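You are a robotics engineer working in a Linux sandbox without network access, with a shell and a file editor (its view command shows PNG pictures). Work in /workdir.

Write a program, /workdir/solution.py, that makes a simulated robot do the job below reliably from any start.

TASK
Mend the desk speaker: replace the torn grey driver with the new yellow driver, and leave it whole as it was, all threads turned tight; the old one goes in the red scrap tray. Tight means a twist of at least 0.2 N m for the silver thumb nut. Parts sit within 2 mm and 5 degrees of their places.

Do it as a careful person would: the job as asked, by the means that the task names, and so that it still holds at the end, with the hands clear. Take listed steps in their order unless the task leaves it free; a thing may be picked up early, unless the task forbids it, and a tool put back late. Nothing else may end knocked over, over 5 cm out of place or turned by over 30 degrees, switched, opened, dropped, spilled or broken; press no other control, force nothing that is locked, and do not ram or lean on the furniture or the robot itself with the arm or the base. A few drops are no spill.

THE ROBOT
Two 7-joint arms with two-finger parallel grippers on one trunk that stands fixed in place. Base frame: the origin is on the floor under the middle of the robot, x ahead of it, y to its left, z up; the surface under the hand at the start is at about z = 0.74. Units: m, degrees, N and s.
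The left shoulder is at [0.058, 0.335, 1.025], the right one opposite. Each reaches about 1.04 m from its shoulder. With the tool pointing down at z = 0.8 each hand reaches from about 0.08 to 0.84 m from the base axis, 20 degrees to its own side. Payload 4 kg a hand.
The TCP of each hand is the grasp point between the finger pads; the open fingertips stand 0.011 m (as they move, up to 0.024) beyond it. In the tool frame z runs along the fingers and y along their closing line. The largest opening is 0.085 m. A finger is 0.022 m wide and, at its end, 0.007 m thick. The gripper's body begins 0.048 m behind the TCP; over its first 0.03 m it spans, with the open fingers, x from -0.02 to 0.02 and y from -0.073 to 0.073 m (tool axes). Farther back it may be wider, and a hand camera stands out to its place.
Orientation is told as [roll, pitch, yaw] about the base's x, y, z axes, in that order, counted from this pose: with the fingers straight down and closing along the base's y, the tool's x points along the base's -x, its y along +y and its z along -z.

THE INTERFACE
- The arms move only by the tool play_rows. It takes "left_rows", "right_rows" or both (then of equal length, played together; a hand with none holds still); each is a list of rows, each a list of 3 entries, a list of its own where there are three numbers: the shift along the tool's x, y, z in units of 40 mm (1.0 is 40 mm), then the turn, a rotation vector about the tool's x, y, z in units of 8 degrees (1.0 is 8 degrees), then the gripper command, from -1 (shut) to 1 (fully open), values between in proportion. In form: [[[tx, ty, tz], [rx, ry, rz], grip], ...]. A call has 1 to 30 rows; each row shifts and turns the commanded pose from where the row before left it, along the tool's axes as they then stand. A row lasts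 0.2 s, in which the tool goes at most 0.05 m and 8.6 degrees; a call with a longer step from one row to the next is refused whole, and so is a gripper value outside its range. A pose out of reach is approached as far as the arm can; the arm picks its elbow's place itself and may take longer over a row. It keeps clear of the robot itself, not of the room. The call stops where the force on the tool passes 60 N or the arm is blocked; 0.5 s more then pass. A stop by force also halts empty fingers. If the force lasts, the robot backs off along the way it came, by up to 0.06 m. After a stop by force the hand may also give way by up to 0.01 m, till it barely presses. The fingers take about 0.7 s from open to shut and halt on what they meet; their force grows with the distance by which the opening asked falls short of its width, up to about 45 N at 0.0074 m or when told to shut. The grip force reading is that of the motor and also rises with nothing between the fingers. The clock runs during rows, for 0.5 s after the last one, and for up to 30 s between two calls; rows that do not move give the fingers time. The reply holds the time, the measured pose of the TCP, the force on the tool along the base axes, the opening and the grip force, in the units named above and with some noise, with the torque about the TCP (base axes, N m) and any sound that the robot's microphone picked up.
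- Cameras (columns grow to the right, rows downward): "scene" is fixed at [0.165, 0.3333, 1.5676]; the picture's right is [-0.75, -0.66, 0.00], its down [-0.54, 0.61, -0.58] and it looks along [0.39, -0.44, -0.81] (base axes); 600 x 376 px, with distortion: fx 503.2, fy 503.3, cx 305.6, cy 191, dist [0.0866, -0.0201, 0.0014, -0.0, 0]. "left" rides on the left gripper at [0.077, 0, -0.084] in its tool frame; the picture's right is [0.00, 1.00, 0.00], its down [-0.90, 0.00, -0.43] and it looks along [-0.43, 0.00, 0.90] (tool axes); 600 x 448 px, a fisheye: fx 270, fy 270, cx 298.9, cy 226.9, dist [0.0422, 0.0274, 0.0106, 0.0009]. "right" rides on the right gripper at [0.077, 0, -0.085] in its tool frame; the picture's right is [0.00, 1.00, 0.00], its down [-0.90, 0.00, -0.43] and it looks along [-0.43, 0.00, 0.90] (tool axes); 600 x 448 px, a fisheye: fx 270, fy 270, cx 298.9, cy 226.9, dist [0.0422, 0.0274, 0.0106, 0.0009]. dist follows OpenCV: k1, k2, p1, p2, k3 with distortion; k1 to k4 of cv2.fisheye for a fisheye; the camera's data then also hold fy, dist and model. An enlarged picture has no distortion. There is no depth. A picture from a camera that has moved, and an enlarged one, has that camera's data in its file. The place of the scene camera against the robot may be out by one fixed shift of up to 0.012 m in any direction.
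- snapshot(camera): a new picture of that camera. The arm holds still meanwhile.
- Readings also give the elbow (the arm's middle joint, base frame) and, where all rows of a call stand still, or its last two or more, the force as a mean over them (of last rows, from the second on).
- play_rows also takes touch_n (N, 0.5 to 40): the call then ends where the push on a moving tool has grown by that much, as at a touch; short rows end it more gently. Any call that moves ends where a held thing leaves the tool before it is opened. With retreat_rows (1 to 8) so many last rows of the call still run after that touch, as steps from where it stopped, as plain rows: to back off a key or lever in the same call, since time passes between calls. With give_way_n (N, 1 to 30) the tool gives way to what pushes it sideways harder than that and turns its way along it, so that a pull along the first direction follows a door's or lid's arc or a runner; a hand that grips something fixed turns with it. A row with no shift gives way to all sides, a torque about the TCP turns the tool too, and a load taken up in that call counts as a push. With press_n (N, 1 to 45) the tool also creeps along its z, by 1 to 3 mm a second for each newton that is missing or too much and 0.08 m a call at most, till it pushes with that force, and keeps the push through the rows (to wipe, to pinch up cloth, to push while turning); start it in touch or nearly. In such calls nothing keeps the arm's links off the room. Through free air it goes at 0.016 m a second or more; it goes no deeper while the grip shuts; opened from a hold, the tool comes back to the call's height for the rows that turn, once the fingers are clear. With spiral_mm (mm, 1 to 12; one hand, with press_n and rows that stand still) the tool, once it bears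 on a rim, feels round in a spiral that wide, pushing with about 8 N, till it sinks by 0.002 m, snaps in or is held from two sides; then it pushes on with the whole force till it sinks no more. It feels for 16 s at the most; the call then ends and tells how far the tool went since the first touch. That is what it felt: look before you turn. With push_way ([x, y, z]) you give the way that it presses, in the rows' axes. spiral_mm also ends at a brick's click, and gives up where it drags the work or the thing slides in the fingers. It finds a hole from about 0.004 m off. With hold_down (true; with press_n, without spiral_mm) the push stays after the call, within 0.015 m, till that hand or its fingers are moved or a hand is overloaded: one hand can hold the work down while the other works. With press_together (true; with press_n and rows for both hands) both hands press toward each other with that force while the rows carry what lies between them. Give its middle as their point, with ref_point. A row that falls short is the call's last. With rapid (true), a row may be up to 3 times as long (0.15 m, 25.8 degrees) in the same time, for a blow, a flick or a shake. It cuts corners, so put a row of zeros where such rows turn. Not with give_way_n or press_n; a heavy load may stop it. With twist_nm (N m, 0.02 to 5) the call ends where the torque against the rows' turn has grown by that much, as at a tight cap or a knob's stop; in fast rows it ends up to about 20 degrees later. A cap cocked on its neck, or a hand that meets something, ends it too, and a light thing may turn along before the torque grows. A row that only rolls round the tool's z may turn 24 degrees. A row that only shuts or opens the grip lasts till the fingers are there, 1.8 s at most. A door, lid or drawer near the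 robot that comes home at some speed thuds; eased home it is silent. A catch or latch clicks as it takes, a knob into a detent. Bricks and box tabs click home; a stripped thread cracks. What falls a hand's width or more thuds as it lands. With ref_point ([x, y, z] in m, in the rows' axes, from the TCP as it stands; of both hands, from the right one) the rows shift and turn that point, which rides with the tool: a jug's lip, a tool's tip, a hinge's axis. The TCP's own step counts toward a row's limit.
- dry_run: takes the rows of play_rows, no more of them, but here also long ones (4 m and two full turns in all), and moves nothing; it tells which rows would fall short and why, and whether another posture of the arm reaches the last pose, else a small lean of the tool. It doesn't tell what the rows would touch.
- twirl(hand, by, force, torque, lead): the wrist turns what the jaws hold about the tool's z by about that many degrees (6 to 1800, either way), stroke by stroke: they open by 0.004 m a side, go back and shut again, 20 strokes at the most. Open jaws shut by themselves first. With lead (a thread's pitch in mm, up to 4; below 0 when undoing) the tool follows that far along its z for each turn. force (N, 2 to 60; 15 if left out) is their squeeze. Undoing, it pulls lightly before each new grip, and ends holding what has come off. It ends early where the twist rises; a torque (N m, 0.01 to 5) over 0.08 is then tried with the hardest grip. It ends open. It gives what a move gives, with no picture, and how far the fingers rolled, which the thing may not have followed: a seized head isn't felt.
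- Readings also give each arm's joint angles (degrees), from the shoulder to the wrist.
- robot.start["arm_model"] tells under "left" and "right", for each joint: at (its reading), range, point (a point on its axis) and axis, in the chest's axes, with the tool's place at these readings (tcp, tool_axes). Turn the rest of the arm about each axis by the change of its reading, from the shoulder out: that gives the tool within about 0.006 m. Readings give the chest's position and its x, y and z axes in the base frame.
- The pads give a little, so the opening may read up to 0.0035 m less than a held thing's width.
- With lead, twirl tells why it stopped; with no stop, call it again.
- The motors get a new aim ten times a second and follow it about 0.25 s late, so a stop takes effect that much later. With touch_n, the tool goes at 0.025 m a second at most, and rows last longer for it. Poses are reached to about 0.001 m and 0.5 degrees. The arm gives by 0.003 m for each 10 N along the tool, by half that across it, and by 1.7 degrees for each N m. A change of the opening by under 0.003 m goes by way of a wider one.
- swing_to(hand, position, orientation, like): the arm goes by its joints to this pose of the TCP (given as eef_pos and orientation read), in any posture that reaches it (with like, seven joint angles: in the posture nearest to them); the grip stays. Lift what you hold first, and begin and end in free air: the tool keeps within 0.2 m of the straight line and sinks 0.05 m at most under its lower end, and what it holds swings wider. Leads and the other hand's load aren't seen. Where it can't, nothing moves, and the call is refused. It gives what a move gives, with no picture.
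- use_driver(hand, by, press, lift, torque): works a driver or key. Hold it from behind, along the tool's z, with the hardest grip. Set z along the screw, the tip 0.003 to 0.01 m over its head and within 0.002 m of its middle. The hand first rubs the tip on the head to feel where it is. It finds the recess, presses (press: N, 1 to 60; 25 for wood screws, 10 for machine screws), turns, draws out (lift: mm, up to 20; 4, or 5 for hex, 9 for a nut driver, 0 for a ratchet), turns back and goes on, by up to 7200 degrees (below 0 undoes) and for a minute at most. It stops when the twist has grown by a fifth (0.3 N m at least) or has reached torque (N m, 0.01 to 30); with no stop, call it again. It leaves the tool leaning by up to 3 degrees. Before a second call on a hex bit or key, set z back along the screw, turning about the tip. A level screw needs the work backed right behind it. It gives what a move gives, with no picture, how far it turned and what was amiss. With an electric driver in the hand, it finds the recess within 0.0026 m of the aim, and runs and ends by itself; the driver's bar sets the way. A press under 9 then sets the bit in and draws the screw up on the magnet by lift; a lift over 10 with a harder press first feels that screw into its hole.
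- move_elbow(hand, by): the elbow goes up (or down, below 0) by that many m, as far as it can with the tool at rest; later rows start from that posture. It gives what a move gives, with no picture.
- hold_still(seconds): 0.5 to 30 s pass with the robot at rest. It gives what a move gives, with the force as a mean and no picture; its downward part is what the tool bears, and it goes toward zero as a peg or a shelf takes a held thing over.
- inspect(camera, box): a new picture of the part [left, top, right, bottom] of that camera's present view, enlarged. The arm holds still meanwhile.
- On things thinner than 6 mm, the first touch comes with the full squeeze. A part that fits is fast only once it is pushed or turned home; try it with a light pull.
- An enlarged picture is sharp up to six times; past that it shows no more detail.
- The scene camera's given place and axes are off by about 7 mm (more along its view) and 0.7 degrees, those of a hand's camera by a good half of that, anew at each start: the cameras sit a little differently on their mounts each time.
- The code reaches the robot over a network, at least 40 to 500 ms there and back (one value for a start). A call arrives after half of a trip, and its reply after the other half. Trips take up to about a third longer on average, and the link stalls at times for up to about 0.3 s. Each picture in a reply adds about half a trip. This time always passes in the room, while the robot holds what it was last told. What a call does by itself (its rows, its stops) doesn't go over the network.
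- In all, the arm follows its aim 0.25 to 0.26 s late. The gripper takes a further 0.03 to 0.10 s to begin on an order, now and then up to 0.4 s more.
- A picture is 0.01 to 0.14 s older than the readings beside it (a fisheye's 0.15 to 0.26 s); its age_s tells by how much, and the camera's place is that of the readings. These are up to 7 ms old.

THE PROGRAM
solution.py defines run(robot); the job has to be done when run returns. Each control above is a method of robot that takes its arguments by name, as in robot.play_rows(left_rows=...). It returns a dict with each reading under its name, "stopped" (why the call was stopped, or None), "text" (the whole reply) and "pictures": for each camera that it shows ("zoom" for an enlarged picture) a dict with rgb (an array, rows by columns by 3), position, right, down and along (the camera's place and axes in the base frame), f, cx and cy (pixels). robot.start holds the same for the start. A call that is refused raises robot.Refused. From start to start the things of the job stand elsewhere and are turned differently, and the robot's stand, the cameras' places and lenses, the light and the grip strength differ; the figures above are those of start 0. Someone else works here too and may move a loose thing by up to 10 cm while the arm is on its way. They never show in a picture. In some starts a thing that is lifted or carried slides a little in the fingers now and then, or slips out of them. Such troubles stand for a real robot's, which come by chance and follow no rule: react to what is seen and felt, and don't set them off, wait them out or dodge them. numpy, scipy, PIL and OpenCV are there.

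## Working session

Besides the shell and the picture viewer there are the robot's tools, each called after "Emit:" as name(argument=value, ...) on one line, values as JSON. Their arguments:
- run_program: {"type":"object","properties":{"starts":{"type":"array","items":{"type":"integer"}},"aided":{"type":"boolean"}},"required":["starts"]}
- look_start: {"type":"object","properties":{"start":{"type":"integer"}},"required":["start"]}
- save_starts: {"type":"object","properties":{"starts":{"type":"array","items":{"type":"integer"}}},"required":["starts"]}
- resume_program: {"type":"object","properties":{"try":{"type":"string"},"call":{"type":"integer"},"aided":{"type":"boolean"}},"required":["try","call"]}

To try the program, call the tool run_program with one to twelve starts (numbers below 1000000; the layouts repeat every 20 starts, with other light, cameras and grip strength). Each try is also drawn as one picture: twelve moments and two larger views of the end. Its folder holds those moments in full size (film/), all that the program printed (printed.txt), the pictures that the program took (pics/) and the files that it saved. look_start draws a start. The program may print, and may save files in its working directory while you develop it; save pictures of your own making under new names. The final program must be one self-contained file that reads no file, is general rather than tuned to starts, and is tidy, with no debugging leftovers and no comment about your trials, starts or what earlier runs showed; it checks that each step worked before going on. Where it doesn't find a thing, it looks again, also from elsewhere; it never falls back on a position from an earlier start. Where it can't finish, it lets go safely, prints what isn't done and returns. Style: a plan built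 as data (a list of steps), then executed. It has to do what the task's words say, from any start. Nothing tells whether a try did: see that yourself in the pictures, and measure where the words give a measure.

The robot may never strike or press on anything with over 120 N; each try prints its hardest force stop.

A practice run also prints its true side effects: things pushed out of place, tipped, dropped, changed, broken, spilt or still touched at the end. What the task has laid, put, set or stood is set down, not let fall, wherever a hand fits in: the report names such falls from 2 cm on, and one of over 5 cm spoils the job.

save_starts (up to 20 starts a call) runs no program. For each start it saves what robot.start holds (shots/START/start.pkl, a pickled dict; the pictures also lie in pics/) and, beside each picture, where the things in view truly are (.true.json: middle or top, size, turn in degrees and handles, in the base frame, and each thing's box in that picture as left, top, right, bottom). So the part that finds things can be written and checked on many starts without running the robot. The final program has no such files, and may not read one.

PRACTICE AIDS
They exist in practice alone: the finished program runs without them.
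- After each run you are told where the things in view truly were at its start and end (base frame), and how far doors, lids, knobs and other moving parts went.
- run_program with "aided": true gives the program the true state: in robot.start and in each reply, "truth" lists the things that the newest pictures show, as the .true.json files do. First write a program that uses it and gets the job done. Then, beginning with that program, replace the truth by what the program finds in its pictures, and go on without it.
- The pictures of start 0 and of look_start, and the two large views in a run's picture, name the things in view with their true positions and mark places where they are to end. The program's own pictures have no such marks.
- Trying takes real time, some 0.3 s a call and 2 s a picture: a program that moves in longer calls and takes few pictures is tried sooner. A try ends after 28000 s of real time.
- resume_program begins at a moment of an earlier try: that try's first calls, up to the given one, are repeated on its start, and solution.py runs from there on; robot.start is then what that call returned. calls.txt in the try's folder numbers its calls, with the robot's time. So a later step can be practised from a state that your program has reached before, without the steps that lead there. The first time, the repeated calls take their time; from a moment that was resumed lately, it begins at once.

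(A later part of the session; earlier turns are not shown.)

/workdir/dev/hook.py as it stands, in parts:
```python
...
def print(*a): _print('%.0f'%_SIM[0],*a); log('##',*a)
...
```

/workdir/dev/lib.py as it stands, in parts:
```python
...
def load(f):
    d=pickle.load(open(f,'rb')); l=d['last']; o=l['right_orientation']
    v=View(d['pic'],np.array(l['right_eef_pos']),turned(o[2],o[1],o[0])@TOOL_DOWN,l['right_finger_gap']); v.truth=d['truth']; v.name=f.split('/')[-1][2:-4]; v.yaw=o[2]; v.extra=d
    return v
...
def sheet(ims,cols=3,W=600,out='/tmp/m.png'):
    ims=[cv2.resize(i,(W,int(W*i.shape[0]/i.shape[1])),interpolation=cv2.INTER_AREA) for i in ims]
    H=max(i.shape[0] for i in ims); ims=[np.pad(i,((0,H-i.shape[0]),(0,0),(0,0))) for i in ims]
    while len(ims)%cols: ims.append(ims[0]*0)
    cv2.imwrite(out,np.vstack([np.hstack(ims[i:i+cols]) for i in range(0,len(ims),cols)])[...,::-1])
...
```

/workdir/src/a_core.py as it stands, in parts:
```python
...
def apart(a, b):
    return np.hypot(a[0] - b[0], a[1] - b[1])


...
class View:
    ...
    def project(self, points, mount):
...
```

```bash
cd /workdir/dev && python3 - <<'E'
from lib import *
out=[]
for f in sorted(glob.glob('../runs/02[0-5]_*/z_*.pkl')):
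    d=pickle.load(open(f,'rb'))
    for t in d['truth']:
        if t.get('tilt',0)>20 and 'leaflet' not in t['name']: out.append((f,t))
print(out[0][1])
for f,t in out: print(f[8:],t['name'],t['centre'],t['yaw'],t['tilt'],t['foot_top_z'],t.get('box'))
E
```

```text
{'name': 'new yellow driver', 'centre': [0.467, -0.363, 0.763], 'size': [0.056, 0.056, 0.036], 'yaw': -132.0, 'tilt': 69, 'foot_top_z': [0.72, 0.806]}
020_start1/z_022_find.pkl new yellow driver [0.467, -0.363, 0.763] -132.0 69 [0.72, 0.806] None
020_start1/z_024_above_lying.pkl new yellow driver [0.467, -0.363, 0.763] -132.0 69 [0.72, 0.806] None
020_start1/z_026_find.pkl new yellow driver [0.467, -0.363, 0.763] -132.0 69 [0.72, 0.806] None
020_start1/z_028_find.pkl new yellow driver [0.467, -0.363, 0.763] -132.0 69 [0.72, 0.806] None
020_start1/z_030_find.pkl new yellow driver [0.467, -0.363, 0.763] -132.0 69 [0.72, 0.806] None
020_start1/z_032_find.pkl new yellow driver [0.467, -0.363, 0.763] -132.0 69 [0.72, 0.806] None
020_start1/z_035_find.pkl new yellow driver [0.467, -0.363, 0.763] -132.0 69 [0.72, 0.806] None
020_start1/z_037_above_lying.pkl new yellow driver [0.467, -0.363, 0.763] -132.0 69 [0.72, 0.806] None
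020_start1/z_039_find.pkl new yellow driver [0.467, -0.363, 0.763] -132.0 69 [0.72, 0.806] None
020_start1/z_041_find.pkl new yellow driver [0.467, -0.363, 0.763] -132.0 69 [0.72, 0.806] None
020_start1/z_043_find.pkl new yellow driver [0.467, -0.363, 0.763] -132.0 69 [0.72, 0.806] None
020_start1/z_045_find.pkl new yellow driver [0.467, -0.363, 0.763] -132.0 69 [0.72, 0.806] None
020_start1/z_048_find.pkl new yellow driver [0.467, -0.363, 0.763] -132.0 69 [0.72, 0.806] None
020_start1/z_050_above_lying.pkl new yellow driver [0.467, -0.363, 0.763] -132.0 69 [0.72, 0.806] None
020_start1/z_052_find.pkl new yellow driver [0.467, -0.363, 0.763] -132.0 69 [0.72, 0.806] None
020_start1/z_054_find.pkl new yellow driver [0.467, -0.363, 0.763] -132.0 69 [0.72, 0.806] None
020_start1/z_056_find.pkl new yellow driver [0.467, -0.363, 0.763] -132.0 69 [0.72, 0.806] None
020_start1/z_058_find.pkl new yellow driver [0.467, -0.363, 0.763] -132.0 69 [0.72, 0.806] None
020_start1/z_061_find.pkl new yellow driver [0.467, -0.363, 0.763] -132.0 69 [0.72, 0.806] None
021_start1/z_144_find.pkl torn grey driver [0.526, 0.078, 0.767] -159.0 69 [0.732, 0.802] None
021_start1/z_146_above_lying.pkl torn grey driver [0.526, 0.078, 0.767] -159.0 69 [0.732, 0.802] None
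021_start1/z_148_find.pkl torn grey driver [0.526, 0.078, 0.767] -159.0 69 [0.732, 0.802] None
021_start1/z_150_find.pkl torn grey driver [0.526, 0.078, 0.767] -159.0 69 [0.732, 0.802] None
021_start1/z_152_find.pkl torn grey driver [0.526, 0.078, 0.767] -159.0 69 [0.732, 0.802] None
021_start1/z_154_find.pkl torn grey driver [0.526, 0.078, 0.767] -159.0 69 [0.732, 0.802] None
021_start1/z_157_find.pkl torn grey driver [0.526, 0.078, 0.767] -159.0 69 [0.732, 0.802] None
021_start1/z_159_above_lying.pkl torn grey driver [0.526, 0.078, 0.767] -159.0 69 [0.732, 0.802] None
021_start1/z_161_find.pkl torn grey driver [0.526, 0.078, 0.767] -159.0 69 [0.732, 0.802] None
021_start1/z_163_find.pkl torn grey driver [0.526, 0.078, 0.767] -159.0 69 [0.732, 0.802] None
021_start1/z_165_find.pkl torn grey driver [0.526, 0.078, 0.767] -159.0 69 [0.732, 0.802] None
021_start1/z_167_find.pkl torn grey driver [0.526, 0.078, 0.767] -159.0 69 [0.732, 0.802] None
021_start1/z_170_find.pkl torn grey driver [0.526, 0.078, 0.767] -159.0 69 [0.732, 0.802] None
021_start3/z_048_find.pkl wooden speaker cabinet [0.376, -0.167, 0.971] 50.0 21 [0.882, 1.06] None
021_start3/z_048_find.pkl black clamp plate [0.357, -0.191, 0.985] 50.0 21 [0.96, 1.01] None
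021_start3/z_048_find.pkl silver grille [0.356, -0.193, 0.991] 50.0 21 [0.964, 1.019] None
021_start3/z_048_find.pkl red rubber washer [0.326, -0.229, 0.983] 49.0 21 [0.975, 0.991] None
021_start3/z_048_find.pkl red rubber washer [0.382, -0.162, 1.017] 59.0 21 [1.009, 1.024] None
021_start3/z_048_find.pkl silver thumb nut [0.323, -0.233, 0.994] 50.0 21 [0.982, 1.005] None
021_start3/z_048_find.pkl silver thumb nut [0.379, -0.167, 1.032] -18.0 21 [1.02, 1.045] None
021_start3/z_048_find.pkl torn grey driver [0.361, -0.185, 0.967] 49.0 21 [0.939, 0.995] None
021_start3/z_050_find.pkl wooden speaker cabinet [0.472, -0.163, 0.968] -161.0 21 [0.879, 1.056] None
021_start3/z_050_find.pkl black clamp plate [0.503, -0.154, 0.982] -160.0 21 [0.957, 1.006] None
021_start3/z_050_find.pkl silver grille [0.504, -0.153, 0.988] -160.0 21 [0.961, 1.015] None
021_start3/z_050_find.pkl red rubber washer [0.548, -0.138, 0.98] -161.0 21 [0.972, 0.988] None
021_start3/z_050_find.pkl red rubber washer [0.467, -0.167, 1.013] -152.0 21 [1.005, 1.021] None
021_start3/z_050_find.pkl silver thumb nut [0.553, -0.137, 0.99] -161.0 21 [0.979, 1.002] None
021_start3/z_050_find.pkl silver thumb nut [0.472, -0.165, 1.029] 121.0 21 [1.017, 1.041] None
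021_start3/z_050_find.pkl torn grey driver [0.494, -0.156, 0.963] -162.0 21 [0.936, 0.991] None
021_start3/z_052_find.pkl wooden speaker cabinet [0.498, -0.317, 0.969] 29.0 21 [0.881, 1.057] None
021_start3/z_052_find.pkl black clamp plate [0.47, -0.332, 0.983] 30.0 21 [0.958, 1.007] None
021_start3/z_052_find.pkl silver grille [0.469, -0.333, 0.989] 30.0 21 [0.962, 1.015] None
021_start3/z_052_find.pkl red rubber washer [0.428, -0.356, 0.98] 29.0 21 [0.972, 0.988] None
021_start3/z_052_find.pkl red rubber washer [0.504, -0.314, 1.014] 38.0 21 [1.006, 1.023] None
021_start3/z_052_find.pkl silver thumb nut [0.424, -0.358, 0.991] 29.0 21 [0.98, 1.002] None
021_start3/z_052_find.pkl silver thumb nut [0.499, -0.317, 1.03] -44.0 21 [1.018, 1.043] None
021_start3/z_052_find.pkl torn grey driver [0.478, -0.328, 0.964] 28.0 21 [0.937, 0.991] None
021_start3/z_054_find.pkl wooden speaker cabinet [0.472, -0.02, 0.968] 135.0 21 [0.88, 1.056] None
021_start3/z_054_find.pkl black clamp plate [0.494, -0.043, 0.982] 136.0 21 [0.957, 1.006] None
021_start3/z_054_find.pkl silver grille [0.496, -0.044, 0.988] 135.0 21 [0.962, 1.015] None
021_start3/z_054_find.pkl red rubber washer [0.529, -0.077, 0.98] 135.0 21 [0.972, 0.987] None
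021_start3/z_054_find.pkl red rubber washer [0.467, -0.016, 1.014] 144.0 21 [1.005, 1.022] None
021_start3/z_054_find.pkl silver thumb nut [0.532, -0.08, 0.99] 135.0 21 [0.979, 1.001] None
021_start3/z_054_find.pkl silver thumb nut [0.471, -0.019, 1.029] 61.0 21 [1.017, 1.042] None
021_start3/z_054_find.pkl torn grey driver [0.488, -0.036, 0.964] 134.0 21 [0.937, 0.991] None
021_start3/z_056_find.pkl wooden speaker cabinet [0.378, -0.169, 0.967] 49.0 22 [0.877, 1.057] None
021_start3/z_056_find.pkl black clamp plate [0.358, -0.193, 0.981] 49.0 22 [0.955, 1.006] None
021_start3/z_056_find.pkl silver grille [0.357, -0.195, 0.987] 49.0 22 [0.959, 1.015] None
021_start3/z_056_find.pkl red rubber washer [0.326, -0.23, 0.978] 48.0 22 [0.97, 0.986] None
021_start3/z_056_find.pkl red rubber washer [0.383, -0.165, 1.013] 58.0 22 [1.004, 1.021] None
021_start3/z_056_find.pkl silver thumb nut [0.324, -0.234, 0.989] 49.0 22 [0.977, 1.0] None
021_start3/z_056_find.pkl silver thumb nut [0.38, -0.17, 1.028] -19.0 21 [1.016, 1.041] None
021_start3/z_056_find.pkl torn grey driver [0.363, -0.186, 0.962] 48.0 22 [0.934, 0.991] None
021_start3/z_058_find.pkl wooden speaker cabinet [0.47, -0.162, 0.969] -160.0 22 [0.879, 1.06] None
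021_start3/z_058_find.pkl black clamp plate [0.5, -0.152, 0.983] -159.0 22 [0.957, 1.008] None
021_start3/z_058_find.pkl silver grille [0.502, -0.152, 0.989] -160.0 22 [0.961, 1.017] None
021_start3/z_058_find.pkl red rubber washer [0.546, -0.136, 0.98] -160.0 22 [0.972, 0.988] None
021_start3/z_058_find.pkl red rubber washer [0.465, -0.166, 1.015] -151.0 22 [1.006, 1.023] None
021_start3/z_058_find.pkl silver thumb nut [0.55, -0.135, 0.991] -160.0 22 [0.979, 1.002] None
021_start3/z_058_find.pkl silver thumb nut [0.47, -0.164, 1.03] 120.0 22 [1.018, 1.043] None
021_start3/z_058_find.pkl torn grey driver [0.492, -0.155, 0.964] -161.0 22 [0.937, 0.992] None
021_start3/z_060_find.pkl wooden speaker cabinet [0.497, -0.315, 0.967] 31.0 21 [0.878, 1.055] None
021_start3/z_060_find.pkl black clamp plate [0.469, -0.331, 0.98] 31.0 22 [0.956, 1.005] None
021_start3/z_060_find.pkl silver grille [0.468, -0.332, 0.987] 31.0 22 [0.96, 1.014] None
021_start3/z_060_find.pkl red rubber washer [0.428, -0.356, 0.978] 30.0 22 [0.97, 0.986] None
021_start3/z_060_find.pkl red rubber washer [0.502, -0.312, 1.012] 40.0 22 [1.004, 1.021] None
021_start3/z_060_find.pkl silver thumb nut [0.424, -0.358, 0.989] 31.0 21 [0.977, 1.0] None
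021_start3/z_060_find.pkl silver thumb nut [0.498, -0.315, 1.028] -45.0 21 [1.016, 1.041] None
021_start3/z_060_find.pkl torn grey driver [0.477, -0.327, 0.962] 30.0 21 [0.935, 0.989] None
021_start3/z_062_find.pkl wooden speaker cabinet [0.471, -0.018, 0.969] 136.0 22 [0.88, 1.059] None
021_start3/z_062_find.pkl black clamp plate [0.494, -0.041, 0.982] 136.0 22 [0.957, 1.008] None
021_start3/z_062_find.pkl silver grille [0.495, -0.042, 0.989] 136.0 22 [0.961, 1.016] None
021_start3/z_062_find.pkl red rubber washer [0.528, -0.075, 0.979] 135.0 22 [0.971, 0.987] None
021_start3/z_062_find.pkl red rubber washer [0.467, -0.015, 1.015] 145.0 22 [1.006, 1.023] None
021_start3/z_062_find.pkl silver thumb nut [0.531, -0.078, 0.99] 136.0 22 [0.978, 1.001] None
021_start3/z_062_find.pkl silver thumb nut [0.471, -0.018, 1.031] 60.0 22 [1.018, 1.043] None
021_start3/z_062_find.pkl torn grey driver [0.487, -0.035, 0.964] 135.0 22 [0.937, 0.992] None
021_start3/z_064_find.pkl wooden speaker cabinet [0.376, -0.166, 0.968] 51.0 21 [0.878, 1.058] None
021_start3/z_064_find.pkl black clamp plate [0.356, -0.192, 0.981] 52.0 22 [0.956, 1.007] None
021_start3/z_064_find.pkl silver grille [0.355, -0.193, 0.988] 52.0 22 [0.96, 1.015] None
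021_start3/z_064_find.pkl red rubber washer [0.326, -0.23, 0.979] 51.0 22 [0.971, 0.987] None
021_start3/z_064_find.pkl red rubber washer [0.38, -0.162, 1.013] 60.0 22 [1.005, 1.021] None
021_start3/z_064_find.pkl silver thumb nut [0.324, -0.233, 0.989] 51.0 21 [0.978, 1.001] None
021_start3/z_064_find.pkl silver thumb nut [0.378, -0.167, 1.029] -19.0 21 [1.017, 1.041] None
021_start3/z_064_find.pkl torn grey driver [0.361, -0.184, 0.963] 50.0 21 [0.935, 0.991] None
021_start3/z_066_find.pkl wooden speaker cabinet [0.474, -0.165, 0.97] -160.0 21 [0.88, 1.06] None
021_start3/z_066_find.pkl black clamp plate [0.505, -0.155, 0.983] -160.0 22 [0.958, 1.009] None
021_start3/z_066_find.pkl silver grille [0.507, -0.155, 0.99] -160.0 22 [0.962, 1.017] None
021_start3/z_066_find.pkl red rubber washer [0.551, -0.139, 0.981] -160.0 22 [0.973, 0.989] None
021_start3/z_066_find.pkl red rubber washer [0.469, -0.169, 1.015] -151.0 22 [1.007, 1.024] None
021_start3/z_066_find.pkl silver thumb nut [0.555, -0.138, 0.991] -160.0 21 [0.98, 1.003] None
021_start3/z_066_find.pkl silver thumb nut [0.474, -0.167, 1.031] 120.0 21 [1.019, 1.044] None
021_start3/z_066_find.pkl torn grey driver [0.496, -0.158, 0.965] -161.0 21 [0.938, 0.993] None
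021_start3/z_068_find.pkl wooden speaker cabinet [0.5, -0.318, 0.965] 32.0 22 [0.876, 1.055] None
021_start3/z_068_find.pkl black clamp plate [0.473, -0.334, 0.979] 32.0 22 [0.953, 1.004] None
021_start3/z_068_find.pkl silver grille [0.471, -0.335, 0.985] 32.0 22 [0.957, 1.012] None
021_start3/z_068_find.pkl red rubber washer [0.432, -0.36, 0.975] 32.0 22 [0.967, 0.983] None
021_start3/z_068_find.pkl red rubber washer [0.505, -0.314, 1.011] 41.0 22 [1.002, 1.019] None
021_start3/z_068_find.pkl silver thumb nut [0.428, -0.362, 0.986] 32.0 22 [0.975, 0.998] None
021_start3/z_068_find.pkl silver thumb nut [0.5, -0.317, 1.027] -45.0 22 [1.014, 1.039] None
021_start3/z_068_find.pkl torn grey driver [0.48, -0.33, 0.96] 31.0 22 [0.933, 0.988] None
021_start3/z_070_find.pkl wooden speaker cabinet [0.475, -0.015, 0.968] 138.0 22 [0.878, 1.057] None
021_start3/z_070_find.pkl black clamp plate [0.499, -0.037, 0.981] 139.0 22 [0.956, 1.006] None
021_start3/z_070_find.pkl silver grille [0.5, -0.038, 0.987] 138.0 22 [0.96, 1.015] None
021_start3/z_070_find.pkl red rubber washer [0.535, -0.069, 0.978] 138.0 22 [0.97, 0.986] None
021_start3/z_070_find.pkl red rubber washer [0.471, -0.012, 1.013] 147.0 22 [1.005, 1.022] None
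021_start3/z_070_find.pkl silver thumb nut [0.538, -0.072, 0.989] 138.0 22 [0.977, 1.0] None
021_start3/z_070_find.pkl silver thumb nut [0.475, -0.015, 1.029] 61.0 22 [1.017, 1.042] None
021_start3/z_070_find.pkl torn grey driver [0.493, -0.031, 0.963] 137.0 22 [0.936, 0.99] None
021_start3/z_072_find.pkl wooden speaker cabinet [0.378, -0.165, 0.967] 52.0 22 [0.876, 1.058] None
021_start3/z_072_find.pkl black clamp plate [0.359, -0.191, 0.98] 53.0 22 [0.955, 1.006] None
021_start3/z_072_find.pkl silver grille [0.358, -0.193, 0.987] 52.0 22 [0.959, 1.015] None
021_start3/z_072_find.pkl red rubber washer [0.33, -0.23, 0.977] 52.0 22 [0.969, 0.985] None
021_start3/z_072_find.pkl red rubber washer [0.383, -0.162, 1.013] 61.0 22 [1.004, 1.021] None
021_start3/z_072_find.pkl silver thumb nut [0.328, -0.233, 0.988] 52.0 22 [0.976, 1.0] None
021_start3/z_072_find.pkl silver thumb nut [0.38, -0.166, 1.028] -19.0 22 [1.016, 1.041] None
021_start3/z_072_find.pkl torn grey driver [0.364, -0.184, 0.962] 51.0 22 [0.934, 0.99] None
022_start3/z_047_find.pkl silver thumb nut [0.43, -0.326, 0.747] -118.0 180 [0.74, 0.754] None
022_start3/z_049_above_lying.pkl silver thumb nut [0.443, -0.388, 0.747] -101.0 180 [0.74, 0.754] None
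022_start3/z_051_find.pkl silver thumb nut [0.443, -0.388, 0.747] -101.0 180 [0.74, 0.754] None
022_start3/z_053_above_lying.pkl silver thumb nut [0.443, -0.388, 0.747] -101.0 180 [0.74, 0.754] None
022_start3/z_055_find.pkl silver thumb nut [0.443, -0.388, 0.747] -101.0 180 [0.74, 0.754] None
022_start3/z_057_above_lying.pkl silver thumb nut [0.443, -0.388, 0.747] -101.0 180 [0.74, 0.754] None
022_start3/z_059_find.pkl silver thumb nut [0.443, -0.388, 0.747] -101.0 180 [0.74, 0.754] None
022_start3/z_061_above_lying.pkl silver thumb nut [0.443, -0.388, 0.747] -101.0 180 [0.74, 0.754] None
022_start3/z_063_find.pkl silver thumb nut [0.443, -0.388, 0.747] -101.0 180 [0.74, 0.754] None
022_start3/z_065_above_lying.pkl silver thumb nut [0.443, -0.388, 0.747] -101.0 180 [0.74, 0.754] None
022_start3/z_067_find.pkl silver thumb nut [0.443, -0.388, 0.747] -101.0 180 [0.74, 0.754] None
022_start3/z_070_find.pkl silver thumb nut [0.443, -0.388, 0.747] -101.0 180 [0.74, 0.754] None
022_start3/z_072_above_lying.pkl silver thumb nut [0.443, -0.388, 0.747] -101.0 180 [0.74, 0.754] None
022_start3/z_074_find.pkl silver thumb nut [0.443, -0.388, 0.747] -101.0 180 [0.74, 0.754] None
022_start3/z_076_above_lying.pkl silver thumb nut [0.443, -0.388, 0.747] -101.0 180 [0.74, 0.754] None
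022_start3/z_078_find.pkl silver thumb nut [0.443, -0.388, 0.747] -101.0 180 [0.74, 0.754] None
022_start3/z_080_above_lying.pkl silver thumb nut [0.443, -0.388, 0.747] -101.0 180 [0.74, 0.754] None
022_start3/z_082_find.pkl silver thumb nut [0.443, -0.388, 0.747] -101.0 180 [0.74, 0.754] None
022_start3/z_084_above_lying.pkl silver thumb nut [0.443, -0.388, 0.747] -101.0 180 [0.74, 0.754] None
022_start3/z_086_find.pkl silver thumb nut [0.443, -0.388, 0.747] -101.0 180 [0.74, 0.754] None
022_start3/z_088_above_lying.pkl silver thumb nut [0.443, -0.388, 0.747] -101.0 180 [0.74, 0.754] None
022_start3/z_090_find.pkl silver thumb nut [0.443, -0.388, 0.747] -101.0 180 [0.74, 0.754] None
022_start3/z_093_find.pkl silver thumb nut [0.443, -0.388, 0.747] -101.0 180 [0.74, 0.754] None
022_start3/z_095_above_lying.pkl silver thumb nut [0.443, -0.388, 0.747] -101.0 180 [0.74, 0.754] None
022_start3/z_097_find.pkl silver thumb nut [0.443, -0.388, 0.747] -101.0 180 [0.74, 0.754] None
022_start3/z_099_above_lying.pkl silver thumb nut [0.443, -0.388, 0.747] -101.0 180 [0.74, 0.754] None
022_start3/z_101_find.pkl silver thumb nut [0.443, -0.388, 0.747] -101.0 180 [0.74, 0.754] None
022_start3/z_103_above_lying.pkl silver thumb nut [0.443, -0.388, 0.747] -101.0 180 [0.74, 0.754] None
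022_start3/z_105_find.pkl silver thumb nut [0.443, -0.388, 0.747] -101.0 180 [0.74, 0.754] None
022_start3/z_107_above_lying.pkl silver thumb nut [0.443, -0.388, 0.747] -101.0 180 [0.74, 0.754] None
022_start3/z_109_find.pkl silver thumb nut [0.443, -0.388, 0.747] -101.0 180 [0.74, 0.754] None
022_start3/z_111_above_lying.pkl silver thumb nut [0.443, -0.388, 0.747] -101.0 180 [0.74, 0.754] None
022_start3/z_113_find.pkl silver thumb nut [0.443, -0.388, 0.747] -101.0 180 [0.74, 0.754] None
022_start3/z_116_find.pkl silver thumb nut [0.443, -0.388, 0.747] -101.0 180 [0.74, 0.754] None
025_start14/z_164_find.pkl new yellow driver [0.558, -0.454, 0.758] -83.0 180 [0.74, 0.776] None
025_start14/z_166_above_lying.pkl new yellow driver [0.558, -0.454, 0.758] -83.0 180 [0.74, 0.776] None
025_start14/z_168_find.pkl new yellow driver [0.558, -0.454, 0.758] -83.0 180 [0.74, 0.776] None
025_start14/z_170_find.pkl new yellow driver [0.558, -0.454, 0.758] -83.0 180 [0.74, 0.776] None
025_start14/z_172_find.pkl new yellow driver [0.558, -0.454, 0.758] -83.0 180 [0.74, 0.776] None
025_start14/z_174_find.pkl new yellow driver [0.558, -0.454, 0.758] -83.0 180 [0.74, 0.776] None
025_start14/z_177_find.pkl new yellow driver [0.558, -0.454, 0.758] -83.0 180 [0.74, 0.776] None
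025_start14/z_179_above_lying.pkl new yellow driver [0.558, -0.454, 0.758] -83.0 180 [0.74, 0.776] None
025_start14/z_183_find.pkl new yellow driver [0.558, -0.454, 0.758] -83.0 180 [0.74, 0.776] None
025_start14/z_185_above_lying.pkl new yellow driver [0.558, -0.454, 0.758] -83.0 180 [0.74, 0.776] None
025_start14/z_189_find.pkl new yellow driver [0.558, -0.454, 0.758] -83.0 180 [0.74, 0.776] None
```

```bash
cd /workdir/dev && python3 - <<'E'
from lib import *
ims=[]
for f,name in [('020_start1/z_022_find','yellow driver'),('020_start1/z_024_above_lying','yellow driver'),('020_start1/z_028_find','yellow driver'),('021_start1/z_144_find','grey driver'),('021_start1/z_146_above_lying','grey driver'),('025_start14/z_164_find','yellow driver'),('025_start14/z_170_find','yellow driver'),('022_start3/z_051_find','silver thumb'),('022_start3/z_053_above_lying','silver thumb'),('022_start3/z_057_above_lying','silver thumb'),('022_start3/z_061_above_lying','silver thumb'),('027_start9/z_214_above_lying','silver thumb')]:
    v=load('../runs/'+f+'.pkl'); m=v.extra.get('mount'); m=np.zeros(6) if m is None else m
    t=min([t for t in v.truth if name in t['name'] and 'centre' in t and t['centre'][2]<.8],key=lambda t:apart(t['centre'],v.tcp))
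    c=np.array(t['centre']); uv=v.project(c,m); r=np.linalg.norm(v.project(c+[t['size'][0]*1.1,0,0],m)-uv)
    r=max(r,np.linalg.norm(v.project(c+[0,t['size'][0]*1.1,0],m)-uv))
    M=np.array([[150/r,0,150-uv[0]*150/r],[0,150/r,150-uv[1]*150/r]])
    im=cv2.warpAffine(v.data['rgb'],M,(300,300),flags=cv2.INTER_CUBIC); cv2.putText(im,f[-22:],(2,14),0,.45,(0,255,0),1); ims.append(im); print(f,v.data['rgb'].shape,round(v.data['f']),round(r))
sheet(ims,4,300)
E
```

```text
020_start1/z_022_find (448, 600, 3) 270 40
020_start1/z_024_above_lying (600, 600, 3) 446 232
020_start1/z_028_find (448, 600, 3) 270 43
021_start1/z_144_find (448, 600, 3) 270 46
021_start1/z_146_above_lying (600, 600, 3) 446 186
025_start14/z_164_find (448, 600, 3) 270 46
025_start14/z_170_find (448, 600, 3) 270 42
022_start3/z_051_find (448, 600, 3) 270 19
022_start3/z_053_above_lying (600, 600, 3) 446 79
022_start3/z_057_above_lying (600, 600, 3) 446 77
022_start3/z_061_above_lying (600, 600, 3) 446 78
027_start9/z_214_above_lying (600, 600, 3) 446 80
```

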